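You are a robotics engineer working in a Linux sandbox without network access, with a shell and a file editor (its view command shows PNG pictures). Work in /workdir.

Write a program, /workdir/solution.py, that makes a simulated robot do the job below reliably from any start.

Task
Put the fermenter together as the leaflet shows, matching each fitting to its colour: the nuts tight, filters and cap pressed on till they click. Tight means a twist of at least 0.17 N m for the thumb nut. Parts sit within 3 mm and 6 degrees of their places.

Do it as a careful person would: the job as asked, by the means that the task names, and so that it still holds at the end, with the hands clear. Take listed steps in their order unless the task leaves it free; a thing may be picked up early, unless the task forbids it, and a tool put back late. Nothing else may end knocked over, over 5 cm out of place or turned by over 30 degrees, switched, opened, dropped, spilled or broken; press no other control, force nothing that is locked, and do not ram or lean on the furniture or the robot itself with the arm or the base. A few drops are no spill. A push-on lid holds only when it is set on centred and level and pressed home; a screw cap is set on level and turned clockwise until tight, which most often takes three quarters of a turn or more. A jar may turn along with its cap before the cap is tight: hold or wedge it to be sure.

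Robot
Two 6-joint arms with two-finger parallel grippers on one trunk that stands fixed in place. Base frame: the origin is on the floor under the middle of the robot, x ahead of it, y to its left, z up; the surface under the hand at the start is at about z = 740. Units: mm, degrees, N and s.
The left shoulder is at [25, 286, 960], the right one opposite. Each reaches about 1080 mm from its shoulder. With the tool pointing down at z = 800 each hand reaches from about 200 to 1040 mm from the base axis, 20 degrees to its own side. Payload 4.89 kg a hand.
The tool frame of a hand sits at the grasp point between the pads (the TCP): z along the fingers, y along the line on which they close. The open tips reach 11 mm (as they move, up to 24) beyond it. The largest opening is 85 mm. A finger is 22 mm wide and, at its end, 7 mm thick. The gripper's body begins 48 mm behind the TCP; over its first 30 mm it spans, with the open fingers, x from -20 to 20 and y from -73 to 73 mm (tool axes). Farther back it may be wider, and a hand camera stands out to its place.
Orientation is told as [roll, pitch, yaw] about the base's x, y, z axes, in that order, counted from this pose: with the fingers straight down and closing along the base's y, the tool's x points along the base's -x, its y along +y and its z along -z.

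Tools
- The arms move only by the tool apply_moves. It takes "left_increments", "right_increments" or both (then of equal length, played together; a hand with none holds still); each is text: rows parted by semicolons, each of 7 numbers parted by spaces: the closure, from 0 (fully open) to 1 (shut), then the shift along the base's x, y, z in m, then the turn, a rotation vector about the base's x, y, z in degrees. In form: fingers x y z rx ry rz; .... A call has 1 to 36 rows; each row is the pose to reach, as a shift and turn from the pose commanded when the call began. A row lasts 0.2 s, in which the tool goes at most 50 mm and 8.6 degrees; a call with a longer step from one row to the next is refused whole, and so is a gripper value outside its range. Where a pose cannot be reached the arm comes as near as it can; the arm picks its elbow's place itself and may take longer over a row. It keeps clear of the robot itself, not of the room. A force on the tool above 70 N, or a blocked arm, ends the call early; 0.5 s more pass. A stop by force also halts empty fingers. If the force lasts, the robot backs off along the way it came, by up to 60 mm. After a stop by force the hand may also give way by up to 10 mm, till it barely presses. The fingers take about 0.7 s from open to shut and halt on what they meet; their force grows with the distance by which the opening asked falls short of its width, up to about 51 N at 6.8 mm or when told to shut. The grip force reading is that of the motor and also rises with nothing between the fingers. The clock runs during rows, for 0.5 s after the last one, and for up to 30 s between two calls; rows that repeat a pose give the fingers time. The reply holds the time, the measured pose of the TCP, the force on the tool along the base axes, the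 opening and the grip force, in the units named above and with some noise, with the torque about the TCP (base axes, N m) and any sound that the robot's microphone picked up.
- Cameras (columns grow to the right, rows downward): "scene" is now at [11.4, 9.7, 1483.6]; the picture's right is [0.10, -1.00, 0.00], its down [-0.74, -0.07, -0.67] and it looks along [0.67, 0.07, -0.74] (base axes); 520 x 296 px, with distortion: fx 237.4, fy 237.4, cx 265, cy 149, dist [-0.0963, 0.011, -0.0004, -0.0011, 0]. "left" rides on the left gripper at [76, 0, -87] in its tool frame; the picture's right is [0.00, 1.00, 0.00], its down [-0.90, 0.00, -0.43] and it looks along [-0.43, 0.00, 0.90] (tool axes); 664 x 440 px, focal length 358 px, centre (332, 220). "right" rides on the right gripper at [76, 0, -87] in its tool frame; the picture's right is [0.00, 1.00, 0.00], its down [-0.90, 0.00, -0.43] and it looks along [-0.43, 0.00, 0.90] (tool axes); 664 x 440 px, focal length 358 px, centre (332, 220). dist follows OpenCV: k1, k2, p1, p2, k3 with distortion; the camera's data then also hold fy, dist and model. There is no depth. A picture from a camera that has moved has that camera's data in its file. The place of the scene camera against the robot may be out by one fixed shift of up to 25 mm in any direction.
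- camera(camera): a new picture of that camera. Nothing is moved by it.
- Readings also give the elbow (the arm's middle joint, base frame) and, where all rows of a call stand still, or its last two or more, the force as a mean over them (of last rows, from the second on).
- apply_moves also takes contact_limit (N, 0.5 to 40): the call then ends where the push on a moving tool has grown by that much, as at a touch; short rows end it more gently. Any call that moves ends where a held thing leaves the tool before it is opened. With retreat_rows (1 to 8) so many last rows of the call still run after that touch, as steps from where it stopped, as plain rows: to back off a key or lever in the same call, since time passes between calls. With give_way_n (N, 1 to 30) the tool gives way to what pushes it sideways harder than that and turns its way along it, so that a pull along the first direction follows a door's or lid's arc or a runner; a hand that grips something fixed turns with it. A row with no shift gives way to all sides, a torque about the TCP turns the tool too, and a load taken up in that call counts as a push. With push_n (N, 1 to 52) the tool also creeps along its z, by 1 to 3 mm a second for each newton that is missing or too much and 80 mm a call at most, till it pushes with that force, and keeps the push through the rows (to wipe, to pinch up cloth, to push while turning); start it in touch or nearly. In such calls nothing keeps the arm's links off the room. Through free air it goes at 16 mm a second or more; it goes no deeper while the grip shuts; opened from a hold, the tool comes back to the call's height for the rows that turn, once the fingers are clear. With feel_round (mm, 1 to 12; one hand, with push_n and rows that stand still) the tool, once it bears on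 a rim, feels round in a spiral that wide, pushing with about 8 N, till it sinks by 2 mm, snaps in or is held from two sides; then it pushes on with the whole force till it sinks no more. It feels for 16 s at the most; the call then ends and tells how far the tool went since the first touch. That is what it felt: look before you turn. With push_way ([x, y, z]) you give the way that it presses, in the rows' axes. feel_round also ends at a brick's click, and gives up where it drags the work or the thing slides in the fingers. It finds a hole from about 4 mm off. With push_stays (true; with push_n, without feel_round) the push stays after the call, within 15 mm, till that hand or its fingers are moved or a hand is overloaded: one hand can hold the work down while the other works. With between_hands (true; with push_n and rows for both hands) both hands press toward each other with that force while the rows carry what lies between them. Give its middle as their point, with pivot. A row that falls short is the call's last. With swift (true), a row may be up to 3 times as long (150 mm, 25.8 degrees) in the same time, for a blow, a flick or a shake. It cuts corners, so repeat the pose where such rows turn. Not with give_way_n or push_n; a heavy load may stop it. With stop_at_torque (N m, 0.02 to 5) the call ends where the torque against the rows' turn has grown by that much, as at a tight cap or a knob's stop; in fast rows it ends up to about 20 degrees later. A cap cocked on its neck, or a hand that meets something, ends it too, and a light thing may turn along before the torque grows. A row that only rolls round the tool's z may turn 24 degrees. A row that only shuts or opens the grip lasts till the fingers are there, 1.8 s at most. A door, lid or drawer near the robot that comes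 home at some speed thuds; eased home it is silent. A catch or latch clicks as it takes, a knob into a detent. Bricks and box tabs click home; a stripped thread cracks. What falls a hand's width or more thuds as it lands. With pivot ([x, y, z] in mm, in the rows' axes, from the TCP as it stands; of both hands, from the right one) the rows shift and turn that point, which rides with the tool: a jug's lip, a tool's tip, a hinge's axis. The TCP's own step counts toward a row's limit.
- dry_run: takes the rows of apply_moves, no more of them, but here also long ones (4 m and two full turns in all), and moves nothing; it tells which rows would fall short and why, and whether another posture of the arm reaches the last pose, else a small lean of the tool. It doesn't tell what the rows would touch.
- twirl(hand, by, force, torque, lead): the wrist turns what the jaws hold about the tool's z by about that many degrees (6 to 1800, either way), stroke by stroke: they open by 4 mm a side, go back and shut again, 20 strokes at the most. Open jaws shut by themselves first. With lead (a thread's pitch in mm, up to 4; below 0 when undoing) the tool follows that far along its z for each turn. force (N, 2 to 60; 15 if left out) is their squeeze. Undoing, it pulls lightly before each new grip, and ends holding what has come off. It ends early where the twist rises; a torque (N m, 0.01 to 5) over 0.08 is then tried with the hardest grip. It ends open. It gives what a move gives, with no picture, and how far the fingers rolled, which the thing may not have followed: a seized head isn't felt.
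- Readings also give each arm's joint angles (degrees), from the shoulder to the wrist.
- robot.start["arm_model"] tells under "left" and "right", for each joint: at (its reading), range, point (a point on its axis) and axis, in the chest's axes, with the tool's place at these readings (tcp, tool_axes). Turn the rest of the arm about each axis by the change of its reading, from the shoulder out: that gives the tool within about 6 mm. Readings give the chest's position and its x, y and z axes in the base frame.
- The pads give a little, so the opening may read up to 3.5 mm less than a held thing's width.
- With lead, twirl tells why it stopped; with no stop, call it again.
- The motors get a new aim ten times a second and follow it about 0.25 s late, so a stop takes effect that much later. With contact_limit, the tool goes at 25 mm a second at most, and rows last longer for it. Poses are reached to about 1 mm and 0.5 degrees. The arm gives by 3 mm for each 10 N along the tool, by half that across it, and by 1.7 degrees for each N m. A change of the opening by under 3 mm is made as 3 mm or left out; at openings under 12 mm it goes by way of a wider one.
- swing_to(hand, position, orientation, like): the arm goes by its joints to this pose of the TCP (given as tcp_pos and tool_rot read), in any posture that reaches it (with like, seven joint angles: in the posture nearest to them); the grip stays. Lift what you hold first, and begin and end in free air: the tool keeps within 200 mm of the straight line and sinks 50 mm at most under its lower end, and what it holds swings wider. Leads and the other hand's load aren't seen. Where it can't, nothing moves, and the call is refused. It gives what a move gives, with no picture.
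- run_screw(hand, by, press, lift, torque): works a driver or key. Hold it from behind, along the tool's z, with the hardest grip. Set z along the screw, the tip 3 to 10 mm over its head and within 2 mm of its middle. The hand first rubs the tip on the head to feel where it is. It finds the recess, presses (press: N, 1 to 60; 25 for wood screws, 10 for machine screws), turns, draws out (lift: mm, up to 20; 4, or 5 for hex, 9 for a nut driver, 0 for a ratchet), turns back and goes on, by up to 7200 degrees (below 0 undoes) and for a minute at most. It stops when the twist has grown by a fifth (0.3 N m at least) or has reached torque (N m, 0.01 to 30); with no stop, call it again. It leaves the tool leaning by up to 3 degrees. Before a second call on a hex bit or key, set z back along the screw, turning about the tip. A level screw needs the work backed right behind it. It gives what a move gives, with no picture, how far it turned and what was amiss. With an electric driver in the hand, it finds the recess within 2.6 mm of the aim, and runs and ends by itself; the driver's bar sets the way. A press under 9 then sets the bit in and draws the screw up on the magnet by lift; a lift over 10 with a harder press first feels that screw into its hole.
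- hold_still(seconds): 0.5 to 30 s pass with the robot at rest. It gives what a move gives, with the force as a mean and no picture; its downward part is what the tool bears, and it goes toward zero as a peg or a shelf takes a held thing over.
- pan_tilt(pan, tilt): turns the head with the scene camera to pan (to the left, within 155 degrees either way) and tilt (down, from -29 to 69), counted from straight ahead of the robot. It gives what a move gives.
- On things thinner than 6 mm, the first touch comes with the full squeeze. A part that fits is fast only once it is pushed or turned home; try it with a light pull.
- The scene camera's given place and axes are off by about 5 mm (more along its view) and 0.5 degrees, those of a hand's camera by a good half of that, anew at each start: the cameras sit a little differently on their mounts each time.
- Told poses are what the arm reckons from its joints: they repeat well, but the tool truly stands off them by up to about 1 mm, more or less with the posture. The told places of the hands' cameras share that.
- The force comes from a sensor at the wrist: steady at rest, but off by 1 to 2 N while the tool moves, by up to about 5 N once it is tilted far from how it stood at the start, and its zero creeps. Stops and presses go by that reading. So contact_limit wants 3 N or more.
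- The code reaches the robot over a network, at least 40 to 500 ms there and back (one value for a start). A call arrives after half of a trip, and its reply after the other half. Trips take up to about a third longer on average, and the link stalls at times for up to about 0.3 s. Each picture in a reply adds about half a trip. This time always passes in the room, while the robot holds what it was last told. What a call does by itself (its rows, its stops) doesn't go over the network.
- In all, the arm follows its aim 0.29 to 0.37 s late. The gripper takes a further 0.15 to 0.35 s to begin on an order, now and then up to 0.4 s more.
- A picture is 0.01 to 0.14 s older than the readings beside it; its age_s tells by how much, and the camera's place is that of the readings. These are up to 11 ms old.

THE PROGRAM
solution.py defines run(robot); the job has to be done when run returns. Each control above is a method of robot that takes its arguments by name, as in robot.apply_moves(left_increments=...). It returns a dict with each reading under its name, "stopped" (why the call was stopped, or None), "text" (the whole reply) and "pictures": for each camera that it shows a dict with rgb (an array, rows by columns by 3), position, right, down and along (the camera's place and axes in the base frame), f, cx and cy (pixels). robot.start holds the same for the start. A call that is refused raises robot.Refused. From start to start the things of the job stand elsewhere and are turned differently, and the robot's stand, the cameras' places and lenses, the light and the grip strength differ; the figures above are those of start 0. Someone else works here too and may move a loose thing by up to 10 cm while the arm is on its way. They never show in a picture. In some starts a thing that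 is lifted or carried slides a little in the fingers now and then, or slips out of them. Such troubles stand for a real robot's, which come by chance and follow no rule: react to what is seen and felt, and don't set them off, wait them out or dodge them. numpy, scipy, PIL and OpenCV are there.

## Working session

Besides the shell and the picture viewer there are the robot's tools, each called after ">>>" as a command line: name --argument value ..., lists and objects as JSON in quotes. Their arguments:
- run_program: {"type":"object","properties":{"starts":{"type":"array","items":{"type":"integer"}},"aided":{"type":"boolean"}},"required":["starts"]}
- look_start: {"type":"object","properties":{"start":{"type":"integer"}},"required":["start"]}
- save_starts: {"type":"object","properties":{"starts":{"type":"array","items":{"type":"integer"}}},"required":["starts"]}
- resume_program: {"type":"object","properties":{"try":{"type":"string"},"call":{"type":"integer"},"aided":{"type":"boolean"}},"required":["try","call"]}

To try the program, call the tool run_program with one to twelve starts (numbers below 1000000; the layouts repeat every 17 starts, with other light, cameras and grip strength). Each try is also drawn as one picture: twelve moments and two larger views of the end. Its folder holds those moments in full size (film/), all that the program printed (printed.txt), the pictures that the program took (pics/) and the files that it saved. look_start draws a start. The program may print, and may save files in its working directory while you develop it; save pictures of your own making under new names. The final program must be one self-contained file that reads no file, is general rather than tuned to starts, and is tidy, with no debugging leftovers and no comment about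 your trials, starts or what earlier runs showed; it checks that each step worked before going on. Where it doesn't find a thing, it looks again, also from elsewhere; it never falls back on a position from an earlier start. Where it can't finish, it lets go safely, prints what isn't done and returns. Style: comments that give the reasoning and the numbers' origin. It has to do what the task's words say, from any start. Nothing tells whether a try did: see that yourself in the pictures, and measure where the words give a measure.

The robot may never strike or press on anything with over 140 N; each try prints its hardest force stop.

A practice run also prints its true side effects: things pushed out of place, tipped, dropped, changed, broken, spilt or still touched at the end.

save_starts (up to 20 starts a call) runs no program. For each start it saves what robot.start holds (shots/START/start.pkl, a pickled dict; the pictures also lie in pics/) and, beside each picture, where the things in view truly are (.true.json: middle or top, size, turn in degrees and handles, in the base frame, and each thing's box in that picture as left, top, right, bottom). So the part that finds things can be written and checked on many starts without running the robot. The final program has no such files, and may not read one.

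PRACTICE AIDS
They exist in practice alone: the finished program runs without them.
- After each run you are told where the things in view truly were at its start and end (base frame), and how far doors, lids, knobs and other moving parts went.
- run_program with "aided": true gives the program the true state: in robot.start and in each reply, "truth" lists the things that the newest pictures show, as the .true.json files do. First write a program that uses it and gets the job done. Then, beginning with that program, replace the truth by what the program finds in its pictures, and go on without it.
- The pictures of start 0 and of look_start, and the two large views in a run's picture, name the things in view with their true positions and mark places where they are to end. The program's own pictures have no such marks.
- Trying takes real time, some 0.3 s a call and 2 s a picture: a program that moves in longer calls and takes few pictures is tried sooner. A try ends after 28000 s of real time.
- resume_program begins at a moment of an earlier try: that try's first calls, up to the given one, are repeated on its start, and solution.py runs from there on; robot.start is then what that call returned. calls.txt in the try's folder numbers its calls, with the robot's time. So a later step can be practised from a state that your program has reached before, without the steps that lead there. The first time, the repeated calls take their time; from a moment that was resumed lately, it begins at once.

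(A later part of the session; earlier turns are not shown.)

```bash
cd /workdir && cat src/20_vision.py src/30_arm.py
```

```text
# ------------------------------------------------------------------------------------ vision

DIRECTIONS = 8          # edges are sorted into this many orientations

# Hue (degrees) and least saturation of each paint, once the table is balanced to its pale green.
TABLE_COLOUR = np.array([146.0, 152.0, 138.0])
HUES = {"red": (-15, 16, 0.45), "orange": (14, 33, 0.55), "brass": (28, 56, 0.45),
        "yellow": (40, 62, 0.5), "green": (105, 165, 0.35), "blue": (200, 232, 0.45),
        "navy": (190, 240, 0.2), "purple": (250, 295, 0.25)}


def tip_reach(gap):
    """How far the tips stand beyond the TCP: the pads swing on 57 mm links."""
    return np.sqrt(57.15 ** 2 - (gap / 2 - 5.9) ** 2) - 32.65


def told_camera(picture):
    axes = np.column_stack([picture[key] for key in ("right", "down", "along")])
    return pose_at(picture["position"], Rotation.from_matrix(axes).as_matrix())


class Shot:
    """A hand camera's picture, with the poses of the camera and of the hand that carries it."""

    def __init__(self, picture, camera, tool=None, gap=None):
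        self.camera, self.tool, self.gap = camera, tool, gap
        self.focal = picture["f"]
        self.centre = np.array([picture["cx"], picture["cy"]]) - 0.5
        self.image = cv2.GaussianBlur(np.asarray(picture["rgb"], np.float32), (0, 0), 0.8)
        self.size = np.array(self.image.shape[1::-1])

    def project(self, points, camera=None):
        camera = self.camera if camera is None else camera
        local = (points - camera[:3, 3]) @ camera[:3, :3]
        return self.centre + self.focal * local[..., :2] / np.maximum(local[..., 2:], 1.0)

    def on_level(self, pixels, z):
        """Where the rays through these pixels come down to the height z."""
        rays = np.c_[(pixels - self.centre) / self.focal, np.ones(len(pixels))] @ self.camera[:3, :3].T
        eye = self.camera[:3, 3]
        return eye + rays * ((z - eye[2]) / np.minimum(rays[:, 2:], -1e-3))

    def cells(self, pixels):
        """Row and column indices."""
        index = np.clip(np.rint(pixels), 0, self.size - 1).astype(int)
        return index[..., 1], index[..., 0]

    def shows(self, points):
        """Which points lie in the frame and not behind a finger."""
        pixels = self.project(points)
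        shown = ((pixels > 3) & (pixels < self.size - 4)).all(1)
        if self.gap is None:
            return shown
        to_tool = inverse(self.tool)
        start = apply(to_tool, points)
        ray = apply(to_tool, self.camera[:3, 3]) - start + 1e-9
        tip, pad = tip_reach(self.gap), self.gap / 2
        finger = [((-12, pad - 0.3, tip - 38), (12, pad + 8, tip + 1)),
                  ((-8, pad + 7, tip - 40), (8, pad + 14, tip - 5)),
                  ((-20, pad - 2, tip - 90), (20, pad + 34, tip - 36))]
        for box, side in itertools.product(finger, (1, -1)):
            cuts = (np.array(box)[:, None] * (1, side, 1) - start) / ray
            shown &= np.maximum(cuts.min(0).max(1), 0) > cuts.max(0).min(1)
        return shown

    @cached_property
    def slopes(self):
        """The gradient of the colour channel that changes most, in grey levels per pixel."""
        across, down = (cv2.Sobel(self.image, cv2.CV_32F, *order) / 8 for order in ((1, 0), (0, 1)))
        channel = np.argmax(across ** 2 + down ** 2, axis=2)[..., None]
        return [np.take_along_axis(slope, channel, 2)[..., 0] for slope in (across, down)]

    @cached_property
    def faintest(self):
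        """The weakest gradient that stands out from this picture's grain."""
        return max(1.6, 2.6 * float(np.percentile(np.hypot(*self.slopes), 40)))

    @cached_property
    def edge_distance(self):
        """For each orientation, every pixel's distance to the nearest such edge."""
        across, down = self.slopes
        edges = cv2.Canny((across * 16).astype(np.int16), (down * 16).astype(np.int16),
                          16 * self.faintest, 26 * self.faintest, L2gradient=True) > 0
        direction = np.arctan2(down, across) * DIRECTIONS / np.pi
        maps = []
        for k in range(DIRECTIONS):
            alike = np.abs((direction - k + DIRECTIONS / 2) % DIRECTIONS - DIRECTIONS / 2) < 1.15
            maps.append(cv2.distanceTransform((~(edges & alike)).astype(np.uint8), cv2.DIST_L2, 3))
        return np.minimum(maps, 100)

    @cached_property
    def colours(self):
        """A mask for each paint.  The table fills most of the view and gives the white balance."""
        pixels = self.image[::4, ::4].reshape(-1, 3)
        table = np.median(pixels[pixels[:, 1] > 0.6 * np.percentile(pixels[:, 1], 70)], axis=0)
        balanced = (self.image * (TABLE_COLOUR / table)).astype(np.float32)
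        hue, saturation, value = cv2.split(cv2.cvtColor(balanced, cv2.COLOR_RGB2HSV))
        masks = {name: ((hue - low) % 360 < high - low) & (saturation > least) & (value > 25)
                 for name, (low, high, least) in HUES.items()}
        masks["brass"] |= (self.image[..., :2].min(2) > 225) & (saturation > 0.1)       # glare
        masks["white"] = (value > 110) & (saturation < 0.2) & (balanced[..., 0] > 0.99 * balanced[..., 1])
        return masks

    def find_edges(self, pixels, normals, reach):
        """Offset along each normal to the likeliest edge within reach, and a weight for it."""
        steps = np.arange(-reach - 1, reach + 1.1, 0.5)
        lines = (pixels[:, None] + steps[:, None] * normals[:, None]).astype(np.float32)
        profile = cv2.remap(self.image, lines[..., 0], lines[..., 1], cv2.INTER_CUBIC,
                            borderMode=cv2.BORDER_REPLICATE)
        slope = np.sqrt(((profile[:, 2:] - profile[:, :-2]) ** 2).mean(2))
        before, here, after = slope[:, :-2], slope[:, 1:-1], slope[:, 2:]
        steps = steps[2:-2]
        peaks = (here >= before) & (here > after) & (here > 0.7 * self.faintest)
        best = (np.arange(len(pixels)),
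                np.argmax(peaks * np.sqrt(here) * np.exp(-(steps / reach) ** 2), axis=1))
        bend = np.minimum(before[best] - 2 * here[best] + after[best], -1e-6)
        offsets = steps[best[1]] + np.clip(0.25 * (before[best] - after[best]) / bend, -0.5, 0.5)
        return offsets, peaks[best] * np.minimum(1, here[best] / (3 * self.faintest))


class Outline:
    """The edges that a shape should show in one shot when it stands near a given pose."""

    def __init__(self, shape, pose, shot, others=()):
        self.shape, self.shot = shape, shot
        eye = shot.camera[:3, 3]

        def in_sight(points):
            shown = shot.shows(points)
            for other, place in others:
                back = inverse(place)
                shown &= ~other.hides(apply(back, points), apply(back, eye))
            return shown

        points, tangents = shape.edges(apply(inverse(pose), eye))
        shown = in_sight(apply(pose, np.vstack([points] + [spot for spot, _ in shape.spots])))
        self.spots = list(itertools.compress(shape.spots, shown[len(points):]))
        shown = shown[:len(points)]
        self.share = float(shown.mean())
        self.points = points[shown]
        along = unit(self.pixels(pose, 0.1 * tangents[shown]) - self.pixels(pose))
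        self.normals = along[:, ::-1] * (1, -1)
        direction = np.arctan2(self.normals[:, 1], self.normals[:, 0]) * DIRECTIONS / np.pi
        self.directions = np.rint(direction).astype(int) % DIRECTIONS

    def pixels(self, pose, offset=0.0, camera=None):
        return self.shot.project(apply(pose, self.points + offset), camera)

    def _cells(self, poses, points):
        return self.shot.cells(self.shot.project(
            points @ poses[:, :3, :3].transpose(0, 2, 1) + poses[:, None, :3, 3]))

    def scores(self, poses, slack, most=90):
        """For each pose, how well edges (to within slack pixels) and colours agree: 0 to 1."""
        if not len(self.points):
            return np.zeros(len(poses))
        some = np.unique(np.linspace(0, len(self.points) - 1, most).astype(int))
        cells, directions = self._cells(poses, self.points[some]), self.directions[some]
        along, across = (np.exp(-0.5 * (self.shot.edge_distance[(way, *cells)] / slack) ** 2).mean(1)
                         for way in (directions, (directions + DIRECTIONS // 2) % DIRECTIONS))
        # Print and clutter have edges in every direction, so crossing edges count against a match.
        score = along - 0.3 * across
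        if self.spots:
            rows, columns = self._cells(poses, np.array([spot for spot, _ in self.spots]))
            score *= 0.3 + 0.7 * np.mean([self.shot.colours[colour][rows[:, k], columns[:, k]]
                                          for k, (_, colour) in enumerate(self.spots)], axis=0)
        return score

    def match(self, pose, reach):
        """Pair each point with an edge of the picture."""
        pixels = self.pixels(pose)
        offsets, self.weights = self.shot.find_edges(pixels, self.normals, reach)
        self.found = pixels + offsets[:, None] * self.normals

    def misses(self, pose, camera=None):
        """Distance in pixels from each point to the edge that it is paired with."""
        return ((self.pixels(pose, camera=camera) - self.found) * self.normals).sum(1)


def fit(shape, pose, shots, spread, about=None, others=(), search=True):
    """Fit a shape to pictures; returns its pose and the match's score (nan if it is out of sight).

    spread says how far it may be off: three shifts and three turns in the axes of the pose
    `about` (by default the base's axes at the shape's middle), 0 for those that are known.
    others are (shape, pose) pairs that may stand in front of it.
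    """
    spread = np.array(spread, float)
    about = pose_at(apply(pose, shape.middle)) if about is None else about
    local = inverse(about) @ pose
    free = np.flatnonzero(spread)

    def posed(steps):
        return about @ nudges(steps) @ local

    def outlines(step):
        views = [Outline(shape, posed(step)[0], shot, others) for shot in shots]
        return [view for view in views if len(view.points) >= 12]

    def scores(views, steps, slack, most=90):
        poses = posed(steps)
        return np.average([view.scores(poses, slack, most) for view in views], axis=0,
                          weights=[len(view.points) for view in views])

    step = np.zeros(6)
    scatter = np.random.default_rng(0).normal(size=(150 * len(free), 6))
    scatter[0] = 0
    for scale, slack in ((1.2, 3.0), (0.5, 2.0), (0.2, 1.2)) if search else ():
        views = outlines(step)
        if not views:
            return pose, np.nan
        steps = step + scale * spread * scatter
        unlikely = 0.004 * ((steps[:, free] / spread[free]) ** 2).sum(1)
        step = steps[np.argmax(scores(views, steps, slack) - unlikely)]

    for reach in (3.0, 2.0, 1.5):
        views = outlines(step)
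        if not views:
            return pose, np.nan
        for view in views:
            view.match(posed(step)[0], reach)
        weights = np.concatenate([view.weights for view in views])
        weights *= min(1, 60 / (weights.sum() + 1e-9))          # neighbouring points share their errors
        trials = posed(np.vstack([step, step + 0.01 * np.eye(6)[free]]))
        misses, *probed = (np.concatenate([view.misses(trial) for view in views]) for trial in trials)
        slopes = (np.array(probed) - misses).T / 0.01
        change = np.zeros(len(free))
        for _ in range(5):              # least squares, reweighted so that stray edges drop out
            trust = weights / (1 + ((misses + slopes @ change) / (0.3 * reach)) ** 2)
            change = -np.linalg.solve(slopes.T * trust @ slopes + np.diag(spread[free] ** -2),
                                      slopes.T @ (trust * misses) + step[free] / spread[free] ** 2)
        step[free] += change
    return posed(step)[0], float(scores(views, step, 1.2, 400)[0])


def fit_warily(shape, pose, shots, usual, mishap, about=None, others=()):
    """Fit within the usual spread, unless the wider one of a mishap gives a clearly better match."""
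    near, far = (fit(shape, pose, shots, spread, about, others) for spread in (usual, mishap))
    log("    warily", round(near[1], 2), round(far[1], 2))  # dev
    return far if far[1] > near[1] + 0.08 else near


def detect(kind, rest, shot, table, height_doubt, count=1):
    """Search a whole picture for a part that rests so on the table; returns (score, pose) pairs."""
    shape = kind.looks(rest)
    first, last = kind.yaws if abs(rest[2, 2]) > 0.9 else (0, 360)
    extent = np.linalg.norm(apply(rest, shape.points)[:, :2], axis=1).max()
    yaw_step = float(np.clip(np.degrees(6 / extent), 3, 20))    # moves the far edges by 6 mm
    stances = [pose_at(UP * table, turn(yaw)) @ rest for yaw in np.arange(first, last + 1, yaw_step)]

    # Only such pixels are tried as have the first spot's colour or, for bare metal and glass, as
    # lie on an edge.
    if shape.spots:
        anchor, likely = shape.spots[0][0], shot.colours[shape.spots[0][1]]
    else:
        anchor, likely = shape.points[np.argmax(apply(rest, shape.points)[:, 2])], shot.edge_distance.min(0) < 3
    pixels = 3 * np.argwhere(likely[::3, ::3])[:, ::-1]
    places = shot.on_level(pixels, table + apply(rest, anchor)[2])
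    near = (np.linalg.norm(places - shot.camera[:3, 3], axis=1) < 750) & shot.shows(places)
    places, tiles = places[near], (pixels[near] // 110) @ (1, 100)

    candidates = []
    for tile in np.unique(tiles):       # within a tile the part looks much the same everywhere
        spots = places[tiles == tile]
        for stance in stances:
            poses = np.tile(stance, (len(spots), 1, 1))
            poses[:, :3, 3] += spots - apply(stance, anchor)
            view = Outline(shape, poses[len(poses) // 2], shot)
            if view.share > 0.3:
                scores = view.scores(poses, 2.5, 40)
                candidates += [(scores[k], poses[k]) for k in np.argsort(-scores)[:1 + 20 * (count > 1)]]

    def distinct(matches, limit, by_turn):
        kept = []
        for score, pose in sorted(matches, key=lambda match: -match[0]):
            if len(kept) < limit and all(
                    np.linalg.norm(apply(pose, shape.middle) - apply(other, shape.middle)) > 12
                    or by_turn and np.linalg.norm(turn_between(pose, other)) > 25 for _, other in kept):
                kept.append((score, pose))
        return kept

    results = []
    for score, pose in distinct(candidates, count + 4, True):
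        if score > 0.25:
            pose, score = fit(shape, pose, [shot], (3, 3, height_doubt, 0, 0, yaw_step * (last > first) / 2))
            if score > 0 and Outline(shape, pose, shot).share > 0.55:
                results.append((score, pose))
    return distinct(results, count, False)


# -------------------------------------------------------------------------------------- arms

WIDEST = 85.0           # the fingers' largest opening


@lru_cache(maxsize=None)
def hand_balls(gap):
    """The hand as balls (x, y, z, radius) in tool axes; on the fingers they are mere points."""
    tip, pad = tip_reach(gap), gap / 2
    balls = [(share * half, pad + y, tip - up, 0) for share in (-1, -0.5, 0, 0.5, 1) for y in (0, 7)
             for half, up in ((6, 0), (9.5, 1.6), (11, 5), (11, 12), (11, 20), (11, 28), (11, 37))]
    for share in np.linspace(0, 1, 9):                                      # the finger's back flares out
        balls += [(x * (7 + 6.5 * share), pad + 11 + 20 * share, tip - 7 - 40 * share, 0) for x in (-1, 0, 1)]
    knuckle = np.array([pad + 25.5, tip - 51])
    elbow = np.array([55 + gap / 12, -62 - gap / 4])
    for share in np.linspace(0, 1, 5):                                      # outer and inner link
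        balls += [(x, *(knuckle + share * (elbow - knuckle)), 6.5) for x in (-7, 7)]
        balls += [(x, pad + 7.5 + share * (6 - pad), tip - 44.5 - share * 45, 6.5) for x in (-13, 13)]
    balls += [(x, -y, z, radius) for x, y, z, radius in balls]
    balls += [(0, y, -60, 14) for y in (-12, 0, 12)]                        # palm
    balls += [(0, 0, z, 44) for z in (-115, -150, -190)]                    # body
    balls += [(-42, y, z, 18) for y in (-9, 9) for z in (-88, -108)]        # box on its back
    balls += [(77, 0, -92, 23), (52, 0, -105, 14)]                          # camera and its stalk
    return np.array(balls)


class Arm:
    """One arm with its hand and camera."""

    def __init__(self, robot, side):
        self.robot, self.side = robot, side
        model = robot.start["arm_model"][side]
        points, axes = np.array(model["point"]), np.array(model["axis"])
        self.shoulder = points[0] + robot.start["chest position"]
        self.upper, self.fore = (np.linalg.norm(np.cross(points[end] - points[start], axes[1]))
                                 for start, end in ((1, 3), (3, 4)))
        self.offset = (points[6] - points[0]) @ axes[1]         # of the wrist from the arm's plane
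        self.link = abs((points[6] - points[5]) @ axes[5])
        self.length = abs((model["tcp"] - points[5]) @ axes[6])
        self._read(robot.start)
        self.aim = self.pose            # the commanded pose, from which rows are counted
        self.asked_gap = WIDEST
        self.told_mount = self.mount = None     # the camera in tool axes, as told and as it truly sits
        self.load = self.hold = None            # the part in the hand, and its pose in tool axes
        self.clicked = False                    # whether a click was heard while this arm worked
        self.home = pose_at((380, 1.3 * self.shoulder[1], 1120), FINGERS_DOWN)

    def _read(self, reply):
        roll, pitch, yaw = reply[self.side + "_tool_rot"]
        self.pose = pose_at(reply[self.side + "_tcp_pos"], turn(yaw, pitch, roll) @ FINGERS_DOWN)
        self.force = np.array(reply.get(self.side + "_mean force", reply[self.side + "_contact_force"]))
        self.torque = np.array(reply[self.side + "_ft_torque"])
        self.gap = reply[self.side + "_finger_gap"]

    # -- what the arm can reach

    def _wrist(self, pose):
        """Bearing of the arm's plane, and the wrist's three joints from the hand inwards."""
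        outer = pose[:3, 3] - self.length * pose[:3, 2]
        out = outer - self.shoulder
        bearing = heading(out) - np.degrees(np.arcsin(np.clip(self.offset / np.hypot(*out[:2]), -1, 1)))
        across = polar(1, bearing + 90)
        middle = outer - self.link * unit(np.cross(pose[:3, 2], across))
        return bearing, np.array([outer, middle, middle - self.offset * across])

    def slack(self, pose):
        """How much farther the arm could stretch; negative where the pose is not to be had."""
        _, (outer, middle, inner) = self._wrist(pose)
        stretch = np.linalg.norm(inner - self.shoulder)
        spin = angle(unit(middle - outer), pose[:3, 0])         # the last joint turns 170 at most
        if spin > 163 or stretch < 220 or min(outer[0], middle[0]) < 190:       # folded up, or at the trunk
            return -100.0
        if min(np.hypot(*joint[:2] - self.home[:2, 3] * (1, -1)) for joint in (outer, middle, inner)) < 260:
            return -100.0                                       # the other hand waits there
        return self.upper + self.fore - 8 - stretch             # the model is good to 6 mm

    def bearing(self, place):
        """The yaw at which a hand that points down at this place has its last joint centred."""
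        return self._wrist(pose_at(place, FINGERS_DOWN))[0]

    def balls(self, pose, gap):
        """Hand, wrist and forearm as balls in the base frame."""
        hand = hand_balls(round(gap))
        joints = self._wrist(pose)[1]
        # The elbow is always bent upwards, so the line to the shoulder is the forearm's worst case.
        forearm = joints[2] + np.outer((70, 140, 210), unit(self.shoulder + 80 * UP - joints[2]))
        links = np.vstack([joints, (joints[1] + joints[2]) / 2, forearm])
        return np.vstack([np.c_[apply(pose, hand[:, :3]), hand[:, 3]], np.c_[links, np.full(len(links), 62)]])

    def between(self, start, goal, shares):
        """Poses on the way: turning the way round that the wrist allows, and drawn in to stay in reach."""
        angles = []
        for pose in (start, goal):
            roll, pitch, yaw = Rotation.from_matrix(pose[:3, :3] @ FINGERS_DOWN).as_euler("xyz", degrees=True)
            bearing = self._wrist(pose)[0]
            angles.append(np.array([bearing + wrap(yaw - bearing), pitch, roll]))
        least = min(0, self.slack(start), self.slack(goal))
        poses = []
        for share in shares:
            pose = pose_at(start[:3, 3] + share * (goal[:3, 3] - start[:3, 3]),
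                           turn(*angles[0] + share * (angles[1] - angles[0])) @ FINGERS_DOWN)
            poses.append(self.within_reach(pose, least) if share < 1 else goal)
        return poses

    def within_reach(self, pose, least=0.0):
        for _ in range(3):
            bearing, joints = self._wrist(pose)
            excess = np.linalg.norm(joints[2] - self.shoulder) - (self.upper + self.fore - 8 - least)
            pose = shifted(pose, polar(-1.1 * max(excess, 0), bearing))
        return pose

    # -- moving

    def play(self, path, **options):
        """Go along a path, a row for each entry: a pose, or a new opening.  Tells why it stopped, if it did."""
        path = list(path)
        while path:
            poses, rows, vector = [self.aim], [], np.zeros(3)
            # Beyond 120 degrees, rotation vectors keep even steps only about one fixed axis.
            while path and len(rows) < 36 and (np.linalg.norm(vector) < 120 or np.hypot(*vector[:2]) < 3):
                pose = path.pop(0)
                if np.isscalar(pose):
                    self.asked_gap, pose = pose, poses[-1]
                before, vector = vector, turn_between(self.aim, pose)
                if np.linalg.norm(vector - before) > 180:
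                    vector -= 360 * unit(vector)
                poses.append(pose)
                rows.append([1 - self.asked_gap / WIDEST, *(pose - self.aim)[:3, 3] / 1000, *vector])
            stop = self._send(poses, "; ".join(" ".join(f"{value:.5f}" for value in row) for row in rows), options)
            if stop:
                return stop
        return None

    def _send(self, poses, rows, options):
        try:
            reply = self.robot.apply_moves(**{self.side + "_increments": rows}, **options)
        except self.robot.Refused as refusal:
            raise Setback(f"a move was refused ({refusal})") from refusal
        self._read(reply)
        self.clicked |= any(sound in str(reply.get("heard")) for sound in ("snap", "click"))
        stop = reply["stopped"] or ("out of reach" if "short by" in reply["text"] else None)
        if stop and "row's line" in stop:
            line = [blend(start, end, k / 20) for start, end in zip(poses, poses[1:]) for k in range(21)]
            self.aim = min(line, key=lambda pose: np.hypot(distance(pose, self.pose),
                                                           np.linalg.norm(turn_between(pose, self.pose))))
        else:
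            self.aim = self.pose if stop or "push_n" in options else poses[-1]
        if self.load:
            self.load.pose = self.pose @ self.hold
            if self.gap < 1.5:
                name, self.load = self.load.name, None
                raise Setback(f"the {name} slipped out of the fingers")
        return stop

    def rows(self, start, goal, pace=45.0):
        """Rows that set off and arrive gently, within the limits of 50 mm and 8.6 degrees a row."""
        shares = np.linspace(0, 1, 41)
        fine = [start] + self.between(start, goal, shares[1:])
        effort = np.cumsum([0] + [max(distance(a, b) / pace, np.linalg.norm(turn_between(a, b)) / 7, 1e-6)
                                  for a, b in zip(fine, fine[1:])])
        speeds = [1.0] if effort[-1] < 0.3 else [0.4] + [1.0] * int(np.ceil(effort[-1] - 0.8)) + [0.4]
        marks = np.cumsum(speeds)[:-1] / sum(speeds) * effort[-1]
        return self.between(start, goal, np.interp(marks, effort, shares)) + [goal]

    def move(self, *stations, pace=45.0):
        """Move through free air and come to rest; an opening among the poses is taken on there."""
        path, goal = [], self.aim
        for station in stations:
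            if not np.isscalar(station):
                path, goal = path + self.rows(goal, station, pace), station
            elif station != self.asked_gap:
                path.append(station)
        stop = self.play(path + [goal] * 2)
        if stop or distance(self.pose, goal) > 6:
            raise Setback(f"the {self.side} hand did not arrive ({stop or 'it stands off its aim'})")
        # After a stop the commanded pose is only known roughly; each arrival tells it a little better.
        self.aim = blend(self.aim, self.pose, 0.3)

    def feel(self, goal, limit, pace=5.0):
        """Go straight towards a pose until the push has grown by limit; tells whether it met something."""
        count = 1 + int(distance(self.aim, goal) / pace + np.linalg.norm(turn_between(self.aim, goal)) / 7)
        path = [blend(self.aim, goal, (k + 1) / count) for k in range(count)]
        return self.play(path, contact_limit=limit) is not None

    def grip(self, gap):
        self.play([gap, self.aim])

    def withdraw(self, by):
        self.move(shifted(self.aim, UP * by), pace=15)

    # -- looking

    def _picture(self):
        return self.robot.camera(camera=self.side)["pictures"][self.side]

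    def calibrate(self):
        """The camera sits a few mm off its told place; the open pads in its picture tell how."""
        pads = pads_shape(85.4, tip_reach(85.4))                # 85.4 at the end stop
        for ahead in (0, 60, 120):                              # other places give other backgrounds
            self.move(WIDEST, shifted(self.home, (ahead, 0, 0)))
            picture = self._picture()
            told = told_camera(picture)
            shots = [Shot(picture, told)]
            tool, _ = fit(pads, self.pose, shots, (3, 3, 4, 0, 0, 0), about=told)
            tool, score = fit(pads, tool, shots, (2, 2, 2, 0.3, 0.3, 0.3), about=told)
            if score > 0.6:
                self.told_mount, self.mount = inverse(self.pose) @ told, inverse(tool) @ told
                log("calibrated", self.side, score, self.mount[:3, 3] - self.told_mount[:3, 3])  # dev
                return
        raise Setback(f"the {self.side} fingers don't stand out in their camera's picture")

    def shoot(self):
        picture = self._picture()
        tool = told_camera(picture) @ inverse(self.told_mount)
        return Shot(picture, tool @ self.mount, tool, self.gap)

    def viewpoint(self, target, axes, range_, off_centre=(0, 0)):
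        """The pose with these tool axes from which the camera has the target in view."""
        camera = pose_at(axes=axes) @ self.mount
        sight = camera[:3, :3] @ unit(np.array([*off_centre, 1.0]))
        return pose_at(target - range_ * sight - camera[:3, 3], axes)


def tool_axes(yaw, lean=0.0):
    """Fingers leaning out towards the bearing yaw; the camera is on the opposite side."""
    return turn(yaw, -lean) @ FINGERS_DOWN
```

```bash
cd /workdir && cat src/40_bench.py src/45_steps.py src/50_work.py
```

```text
# ------------------------------------------------------------------------ the bench, as known

class Thing:
    """Something on the table, as it was last seen."""

    def __init__(self, name, pose):
        self.name, self.kind, self.pose = name, KINDS[name], pose
        self.mounted = False

    @property
    def middle(self):
        return apply(self.pose, self.kind.looks(self.pose).middle)

    @property
    def standing(self):
        return abs(self.pose[2, 2]) > 0.9

    def prisms(self):
        """Its bulk as columns: x, y, cos and sin of the yaw, half length and width, radius, bore, top."""
        shape, axis = self.kind.shape, self.pose[:3, 2]
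        rows = []
        for x, y, z0, r0, z1, r1, bore in shape.cones + shape.bulk:
            centre, half, radius = apply(self.pose, (x, y, (z0 + z1) / 2)), (z1 - z0) / 2, max(r0, r1)
            level, steep = np.hypot(*axis[:2]), abs(axis[2])
            top = centre[2] + half * steep + radius * level
            if self.standing:
                rows.append((*centre[:2], 1, 0, 0, 0, radius, bore, top))
            else:
                rows.append((*centre[:2], *axis[:2] / level, half * level + radius * steep, radius, 0, 0, top))
        for x, y, length, width, top in shape.blocks:
            centre = apply(self.pose, (x, y, top))
            rows.append((*centre[:2], *unit(self.pose[:2, 0]), length, width, 0, 0, centre[2]))
        return rows


class Room:
    """The free space over the table.  Obstacles reach down to it, so straight up is always free."""

    def __init__(self, things, table):
        self.table = table
        self.prisms = np.array([row for thing in things for row in thing.prisms()]).reshape(-1, 9)

    def around(self, balls):
        """The least distance from these balls to anything; distances over 40 aren't told apart."""
        reach = self.prisms[:, 4:7].sum(1, keepdims=True) + 40
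        near = ((self.prisms[:, :2] > (balls[:, :2] - balls[:, 3:]).min(0) - reach)
                & (self.prisms[:, :2] < (balls[:, :2] + balls[:, 3:]).max(0) + reach)).all(1)
        x, y, cos, sin, length, width, radius, bore, top = self.prisms[near].T[:, :, None]
        dx, dy = balls[:, 0] - x, balls[:, 1] - y
        along, across = np.abs(dx * cos + dy * sin) - length, np.abs(dy * cos - dx * sin) - width
        core = np.hypot(np.maximum(along, 0), np.maximum(across, 0)) + np.minimum(np.maximum(along, across), 0)
        beside, above = np.maximum(core - radius, np.where(bore > 0, bore - core, -1e3)), balls[:, 2] - top
        apart = np.where((beside > 0) & (above > 0), np.hypot(beside, above), np.maximum(beside, above))
        return float(min((apart - balls[:, 3]).min(initial=40), (balls[:, 2] - balls[:, 3]).min() - self.table))


# ------------------------------------------------------------------------------ grasp planning

@dataclass
class Grasp:
    pose: np.ndarray        # of the tool, in the part's axes
    width: float
    point: np.ndarray       # where the pads press on the part, in tool axes
    opening: float          # of the fingers as they come
    cost: float


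@dataclass
class Plan:
    cost: float
    thing: Thing
    arm: Arm
    grasp: Grasp
    goal: np.ndarray        # the part's pose at the end, turned as suits the arm
    entry: float            # how far it has to come straight down there


YAWS = np.arange(0, 360, 10)
YAW_POSES = [pose_at(axes=turn(yaw)) for yaw in YAWS]
APPROACH = 32.0         # the last stretch down to a part is felt out
TILTS = sorted({sign * tilt for sign in (1, -1) for tilt in (0, 10, 20, 30, 45, 60, 75, 90)}, key=abs)


def grasps(kind):
    """The pads close across the part's axis, and the hand may tilt about their line."""
    for off_axis, top, width, length in kind.grips:
        # Where room is short, the fingers take less of it and open less.
        for side, tilt, (share, play, cost) in itertools.product((1, -1) if off_axis else (1,), TILTS,
                                                                 ((1, 11, 0), (0.7, 7, 1))):
            depth = share * length / 2
            axes, point = tool_axes(0, tilt), UP * (tip_reach(width) - depth)
            pose = pose_at((0, side * off_axis, top - depth) - axes @ point, axes)
            # Tilted back, the hand hides what a long part does below the pads from its own camera.
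            yield Grasp(pose, width, point, width + play, cost + 2 * (tilt < 0 and top - kind.shape.foot > 70))


def presses(kind):
    """The shut fingertips just over a part's top; tilted, they bear with their round corner."""
    for tilt in TILTS:
        axes, corner = tool_axes(0, tilt), np.array([5.7 * np.sign(tilt), 0, tip_reach(0) - 5.3])
        yield Grasp(pose_at(UP * (kind.shape.top + 5.3 + 1.5) - axes @ corner, axes), 0, corner, 0, 0)


def stance_costs(arm, grasp, pose, rooms, lift):
    """What it costs, for each of the yaws, to have the hand on a part in this pose; inf if it can't."""
    costs = np.full(len(YAWS), np.inf)
    for k, yaw in enumerate(YAW_POSES):
        tool = pose @ yaw @ grasp.pose
        if tool[2, 2] > -0.49 or abs(tool[2, 1]) > 0.12:        # leans over 60, or one pad is lower
            continue
        if min(arm.slack(tool), arm.slack(shifted(tool, UP * lift))) < 0:
            continue
        balls = arm.balls(tool, grasp.opening)
        own, others = (room.around(balls) for room in rooms)
        if min(own, others) > 0.7:
            costs[k] = (angle(tool[:3, 2], -UP) / 25 + 6 / (others + 1)
                        + 1.5 * max(0, -tool[2, 0])             # a low camera sees little
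                        + max(0, 25 - arm.slack(shifted(tool, UP * (lift + 40)))) / 40
                        + (wrap(heading(-tool[:3, 0]) - arm.bearing(tool[:3, 3])) / 180) ** 2)
    return costs


def stances(arms, choices, thing, others, table):
    """Each arm with each of these grasps on a mounted part, and their costs in each of the yaws."""
    rooms = Room([thing], table), Room(others, -np.inf)
    for arm, grasp in itertools.product(arms, choices):
        costs = grasp.cost + stance_costs(arm, grasp, pose_at(thing.pose[:3, 3]), rooms, APPROACH)
        if np.isfinite(costs).any():
            yield arm, grasp, costs


def best_plan(arms, thing, goal, entry, others, table, keyed=True):
    """The arm and grasp that take a thing to this goal most easily, or None.

    Unless it is keyed, it may end in any turn.
    """
    crowd = Room(others, -np.inf)
    here, there = ((Room([Thing(thing.name, pose)], table), crowd) for pose in (thing.pose, goal))
    period = thing.kind.repeat if keyed and thing.kind.repeat else YAWS[1]
    mismatch = np.where((YAWS[:, None] - YAWS) % period, np.inf, 0)
    best = None
    for arm, grasp in itertools.product(arms, grasps(thing.kind)):
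        leans = sum(angle((pose @ grasp.pose)[:3, 2], -UP) for pose in (thing.pose, goal) if pose[2, 2] > 0.9)
        if best and best.cost < grasp.cost + leans / 25:
            continue
        pick = stance_costs(arm, grasp, thing.pose, here, draw_out(thing))
        if np.isfinite(pick).any():
            costs = grasp.cost + mismatch + pick[:, None] + stance_costs(arm, grasp, goal, there, entry + 8)
            first, last = np.unravel_index(np.argmin(costs), costs.shape)
            if costs[first, last] < (best.cost if best else np.inf):
                best = Plan(costs[first, last], thing, arm, replace(grasp, pose=YAW_POSES[first] @ grasp.pose),
                            goal @ YAW_POSES[last - first], entry)
    return best


def draw_out(thing):
    """How far it has to be lifted straight up: a stem must leave its hole."""
    return max(APPROACH, 12 - thing.standing * thing.kind.shape.foot)


def rack_under(fittings):
    """The rack, from the row of fittings that hang in it."""
    places = np.array([thing.pose[:3, 3] for thing in fittings])
    along = np.linalg.svd(places - places.mean(0))[2][0]
    return Thing("rack", pose_at(places.mean(0) - UP * RACK_TOP, turn(heading(along))))


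# -------------------------------------------------------------------------- the leaflet's steps

@dataclass(eq=False)
class Step:
    part: str
    base: str               # the part by which its seat is found
    seat: tuple             # where its origin comes to rest, in the base's axes
    entry: float            # how far above the seat it first can touch
    finish: str = "rest"    # or "screw", or "click"
    yaw: float = 0.0


PLATE_TOP = 6.0
THREAD = 5.3            # a loose nut rests on the start of the thread, this far over the plate


def into_port(part, colour):
    return Step(part, "head plate", (*PORTS[colour], PORT_HEIGHT), -KINDS[part].shape.foot)


NUTS = [Step("nut", "head plate", (*rod, PLATE_TOP + THREAD), 10, "screw") for rod in RODS]
STEPS = [
    Step("vessel", "stand", (0, 0, 18), ROD_TOP - 18),
    Step("cage", "vessel", (0, 0, 5.5), 95, yaw=30),
    Step("stirrer", "cage", (0, 0, 22), 27),
    Step("gasket", "vessel", (0, 0, 93), 7),
    Step("head plate", "stand", (0, 0, 122.3), 30),
    *NUTS,
    into_port("temperature probe", "yellow"),
    into_port("oxygen probe", "blue"),
    into_port("acidity probe", "red"),
    into_port("sampling pipe", "orange"),
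    into_port("exhaust cooler", "purple"),
    into_port("air pipe", "green"),
    Step("cap", "sampling pipe", (0, 0, 30), 10, "click"),
    Step("exhaust filter", "exhaust cooler", (0, 0, 52), 10, "click"),
    Step("air filter", "air pipe", (0, 0, 30), 10, "click"),
    Step("motor", "head plate", (0, 0, 11.7), 95),
]


# ---------------------------------------------------------------------- moving about, looking

SURE, LIKELY, FAINT, ABSENT = 0.62, 0.48, 0.38, 0.22        # scores of a match between a model and a picture

# The middles of eight views that cover what the arms can reach.
VIEWS = [(520, 300), (520, 680), (830, 620), (860, 260), (520, -40), (830, -80), (780, -400), (500, -400)]
SIDES = [(0, -10), (140, -20), (-70, -20)]  # yaw and lean of the hand for a look from another side


def right_way_round(kind, pose, shots):
    """A lying part looks much the same end for end, so both ways are tried."""
    flipped = pose @ pose_at(UP * 2 * kind.waist, turn(roll=180))
    scores = [fit(kind.ends, way, shots, (1, 1, 0, 0, 0, 0))[1] for way in (pose, flipped)]
    log("    ends", np.round(scores, 2) * 100)  # dev
    return flipped if scores[1] > scores[0] + 0.05 else pose


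class Bench:
    """Keeps track of where things are, and moves the arms about among them."""

    def __init__(self, robot):
        self.arms = [Arm(robot, side) for side in ("left", "right")]
        self.things = []                # those whose place is known, but for what a hand holds
        self.table = 740.0              # as the task tells it, until it is measured
        self.outline = None             # within it there surely is table

    def named(self, name):
        return [thing for thing in self.things if thing.name == name]

    def others(self, thing):
        return [other for other in self.things if other is not thing]

    def covers(self, thing):
        """What may stand between a thing and the camera."""
        return [(other.kind.shape, other.pose) for other in self.others(thing) + [arm.load for arm in self.arms]
                if other and np.hypot(*(other.middle - thing.middle)[:2]) < 200]

    def arm_for(self, place):
        return self.arms[int(place[1] < 100)]

    def travel(self, arm, goal, gap=None):
        """Go up, across and down, over everything on the way; the other arm makes room first."""
        for other in self.arms:
            if other is not arm and goal is not arm.home and distance(other.aim, other.home) > 5:
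                self.travel(other, other.home)
        start, gap = arm.aim, arm.asked_gap if gap is None else gap
        span = np.hypot(*(goal - start)[:2, 3]) + 2 * np.linalg.norm(turn_between(start, goal))
        # A loose part, 100 high at most, may have been moved into a long way unseen.
        room = Room(self.things, self.table + 90 * (span > 200))

        def clearance(pose, opening=gap):
            load = apply(pose @ arm.hold, arm.load.kind.shape.hull) if arm.load else np.zeros((0, 3))
            return room.around(np.vstack([arm.balls(pose, opening), np.c_[load, np.zeros(len(load))]]))

        margin = 25 if span > 60 else min(25, clearance(start, arm.gap) - 1, clearance(goal) - 1)
        for height in np.arange(min(start[2, 3], goal[2, 3]), 1250, 15):
            up, over = (arm.within_reach(shifted(end, UP * max(0, height - end[2, 3]))) for end in (start, goal))
            if all(clearance(pose) >= margin for pose in arm.between(up, over, np.linspace(0, 1, 3 + int(span / 20)))):
                break
        arm.move(up, gap, over, goal)

    def look_at(self, arm, thing, axes=None, gap=None):
        """Take a picture of a thing from as near as shows all of it and leaves the hand room."""
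        if axes is None:
            axes = tool_axes(arm.bearing(thing.middle), -5)
        if gap is None:                 # so the fingers hide least
            gap = WIDEST if thing.kind.shape.radius < 30 else 0
        room = Room(self.things, self.table)
        pose = arm.viewpoint(thing.middle, axes, 185 + 1.2 * thing.kind.shape.radius)
        while room.around(arm.balls(arm.within_reach(pose), gap)) < 25:
            pose = shifted(pose, 10 * UP - 10 * axes @ arm.mount[:3, 2])
        self.travel(arm, arm.within_reach(pose), gap)
        return arm.shoot()

    def refit(self, thing, shots, spread):
        """Measure a thing anew, if it shows within about spread of its place; returns the score."""
        shape, covers = thing.kind.looks(thing.pose), self.covers(thing)
        if thing.standing:
            about = pose_at(thing.middle)
            doubts = (spread, spread, 0.8, 0, 0, spread * (thing.kind.repeat > 0))
        else:
            about = pose_at(thing.middle, turn(heading(thing.pose[:3, 2])))
            doubts = (spread, spread, 0.8, 0, 1.5, 2 * spread)
        pose, score = fit(shape, thing.pose, shots, doubts, about, covers)
        log("  refit", thing.name, round(score, 2), pose[:3, 3] - thing.pose[:3, 3], turn_between(thing.pose, pose))  # dev
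        show(shots[-1], [(shape, pose, covers)], f"{thing.name} {score:4.2f}")  # dev
        if score > FAINT:
            thing.pose = pose if thing.standing else right_way_round(thing.kind, pose, shots)
        return score

    @property
    def anchor(self):
        """The part that tells best where the fermenter stands."""
        return next(thing for thing in self.named("head plate") + self.named("stand") if thing.mounted)

    def follow(self, shot, spread=1.5):
        """The stand is loose: measure it anew, and let all that is mounted go along."""
        anchor, before = self.anchor, self.anchor.pose
        score = self.refit(anchor, [shot], spread)
        for thing in self.others(anchor):
            if thing.mounted:
                thing.pose = anchor.pose @ inverse(before) @ thing.pose
        return score

    def find_fermenter(self):
        anchor = self.anchor
        if self.follow(self.look_at(self.arm_for(anchor.middle), anchor), 4) > FAINT:
            return
        for side in SIDES:
            _, shot = self.overview(anchor.middle, *side)
            for score, pose in detect(anchor.kind, np.eye(4), shot, anchor.pose[2, 3], 1.0):
                if score > FAINT:
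                    change = pose @ inverse(anchor.pose)
                    for thing in self.things:
                        thing.pose = change @ thing.pose if thing.mounted else thing.pose
                    return
        raise Setback("the fermenter is not to be seen")

    def overview(self, place, yaw=0.0, lean=-10.0):
        """A picture of the table around a place, from well above the leaflet's top (270)."""
        arm = self.arm_for(place)
        target = np.array([*place[:2], self.table])
        pose = arm.viewpoint(target, tool_axes(arm.bearing(target) + yaw, lean), 440)
        pose[2, 3] = self.table + 335
        pose[0, 3] = max(pose[0, 3], 380)
        self.travel(arm, arm.within_reach(pose), WIDEST)
        return arm, arm.shoot()

    def spot(self, wanted, views, height_doubt=1.0, fallen=False):
        """Enter those of the wanted things that show in these views; returns the names left over."""
        left = []
        for name in sorted(set(wanted), key=lambda name: (-KINDS[name].shape.radius, name)):
            kind, count, sightings = KINDS[name], wanted.count(name), []
            for (arm, shot), rest in itertools.product(views, list(kind.rests.values())[:None if fallen else 1]):
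                sightings += [(score, pose, arm) for score, pose in
                              detect(kind, rest, shot, self.table, height_doubt, 4 if name == "nut" else 1)]
            for score, pose, arm in sorted(sightings, key=lambda sighting: -sighting[0]):
                thing = Thing(name, pose)
                # Large things come first, so that a port or a print isn't taken for a small part.
                if not count or score < FAINT or Room(self.things, -np.inf).around(np.r_[thing.middle, 6][None]) < 0:
                    continue
                log("sighted", name, round(score, 2), thing.middle)  # dev
                if score > SURE and thing.standing or self.refit(thing, [self.look_at(arm, thing)], 4) > LIKELY:
                    self.things.append(thing)
                    count -= 1
            left += [name] * count
        return left

    def search(self, wanted, near):
        """Look for things, first around a place, then everywhere and from other sides."""
        places = sorted(VIEWS, key=lambda place: np.hypot(*(place - near[:2])))
        for place, side in [(near, side) for side in SIDES] + [(place, side) for side in SIDES for place in places]:
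            if wanted:
                try:
                    wanted = self.spot(wanted, [self.overview(place, *side)], fallen=True)
                except Setback as setback:
                    print(f"A view is left out: {setback}.")
        return wanted

    def survey(self):
        """Find the table's height and everything on it."""
        self.things = []
        for arm in self.arms:
            self.travel(arm, arm.home)
        for arm in self.arms:
            arm.calibrate()
        views = [self.overview(place) for place in VIEWS]
        shots = [shot for _, shot in views]

        # Seen from several places, the stand tells the table's height.
        score, pose = max((match for shot in shots for match in detect(KINDS["stand"], np.eye(4), shot, self.table, 6)),
                          key=lambda match: match[0], default=(0, None))
        if score > LIKELY:
            self.table = fit(KINDS["stand"].shape, pose, shots, (3, 3, 5, 0, 0, 1))[0][2, 3]
        log("table", self.table, score)  # dev
        missing = self.spot(["stand", "leaflet", "holder"] + [step.part for step in STEPS], views)
        missing = self.search(missing, np.mean(VIEWS, axis=0))
        log("missing", missing)  # dev
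        if "stand" in missing:
            raise Setback("the stand is nowhere to be seen")
        for thing in self.things:
            if thing.standing:
                self.refit(thing, shots, 1.5)
        self.named("stand")[0].mounted = True
        fittings = [thing for thing in self.things if thing.kind.head is not thing.kind.shape and thing.standing]
        if len(fittings) > 1:
            self.things.append(rack_under(fittings))
        self.outline = cv2.convexHull(np.float32([thing.pose[:2, 3] for thing in self.things]))

    def free_spots(self, thing):
        """Places on the table with room around them, the best for both arms first."""
        room, spots = Room(self.others(thing), -np.inf), []
        places = [place for place in itertools.product(range(420, 820, 20), range(-400, 600, 20))
                  if cv2.pointPolygonTest(self.outline, place, True) > 35]
        size = np.linalg.norm(thing.kind.shape.hull - thing.kind.shape.middle, axis=1).max()
        space = {place: room.around(np.array([[*place, self.table, size + 15]])) for place in places}
        for place in sorted(places, key=lambda place: np.hypot(place[0] - 600, place[1]) - 5 * space[place]):
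            if space[place] > 0 and all(np.hypot(*np.subtract(place, spot)) > 80 for spot in spots):
                spots.append(place)
        return spots[:6]
```

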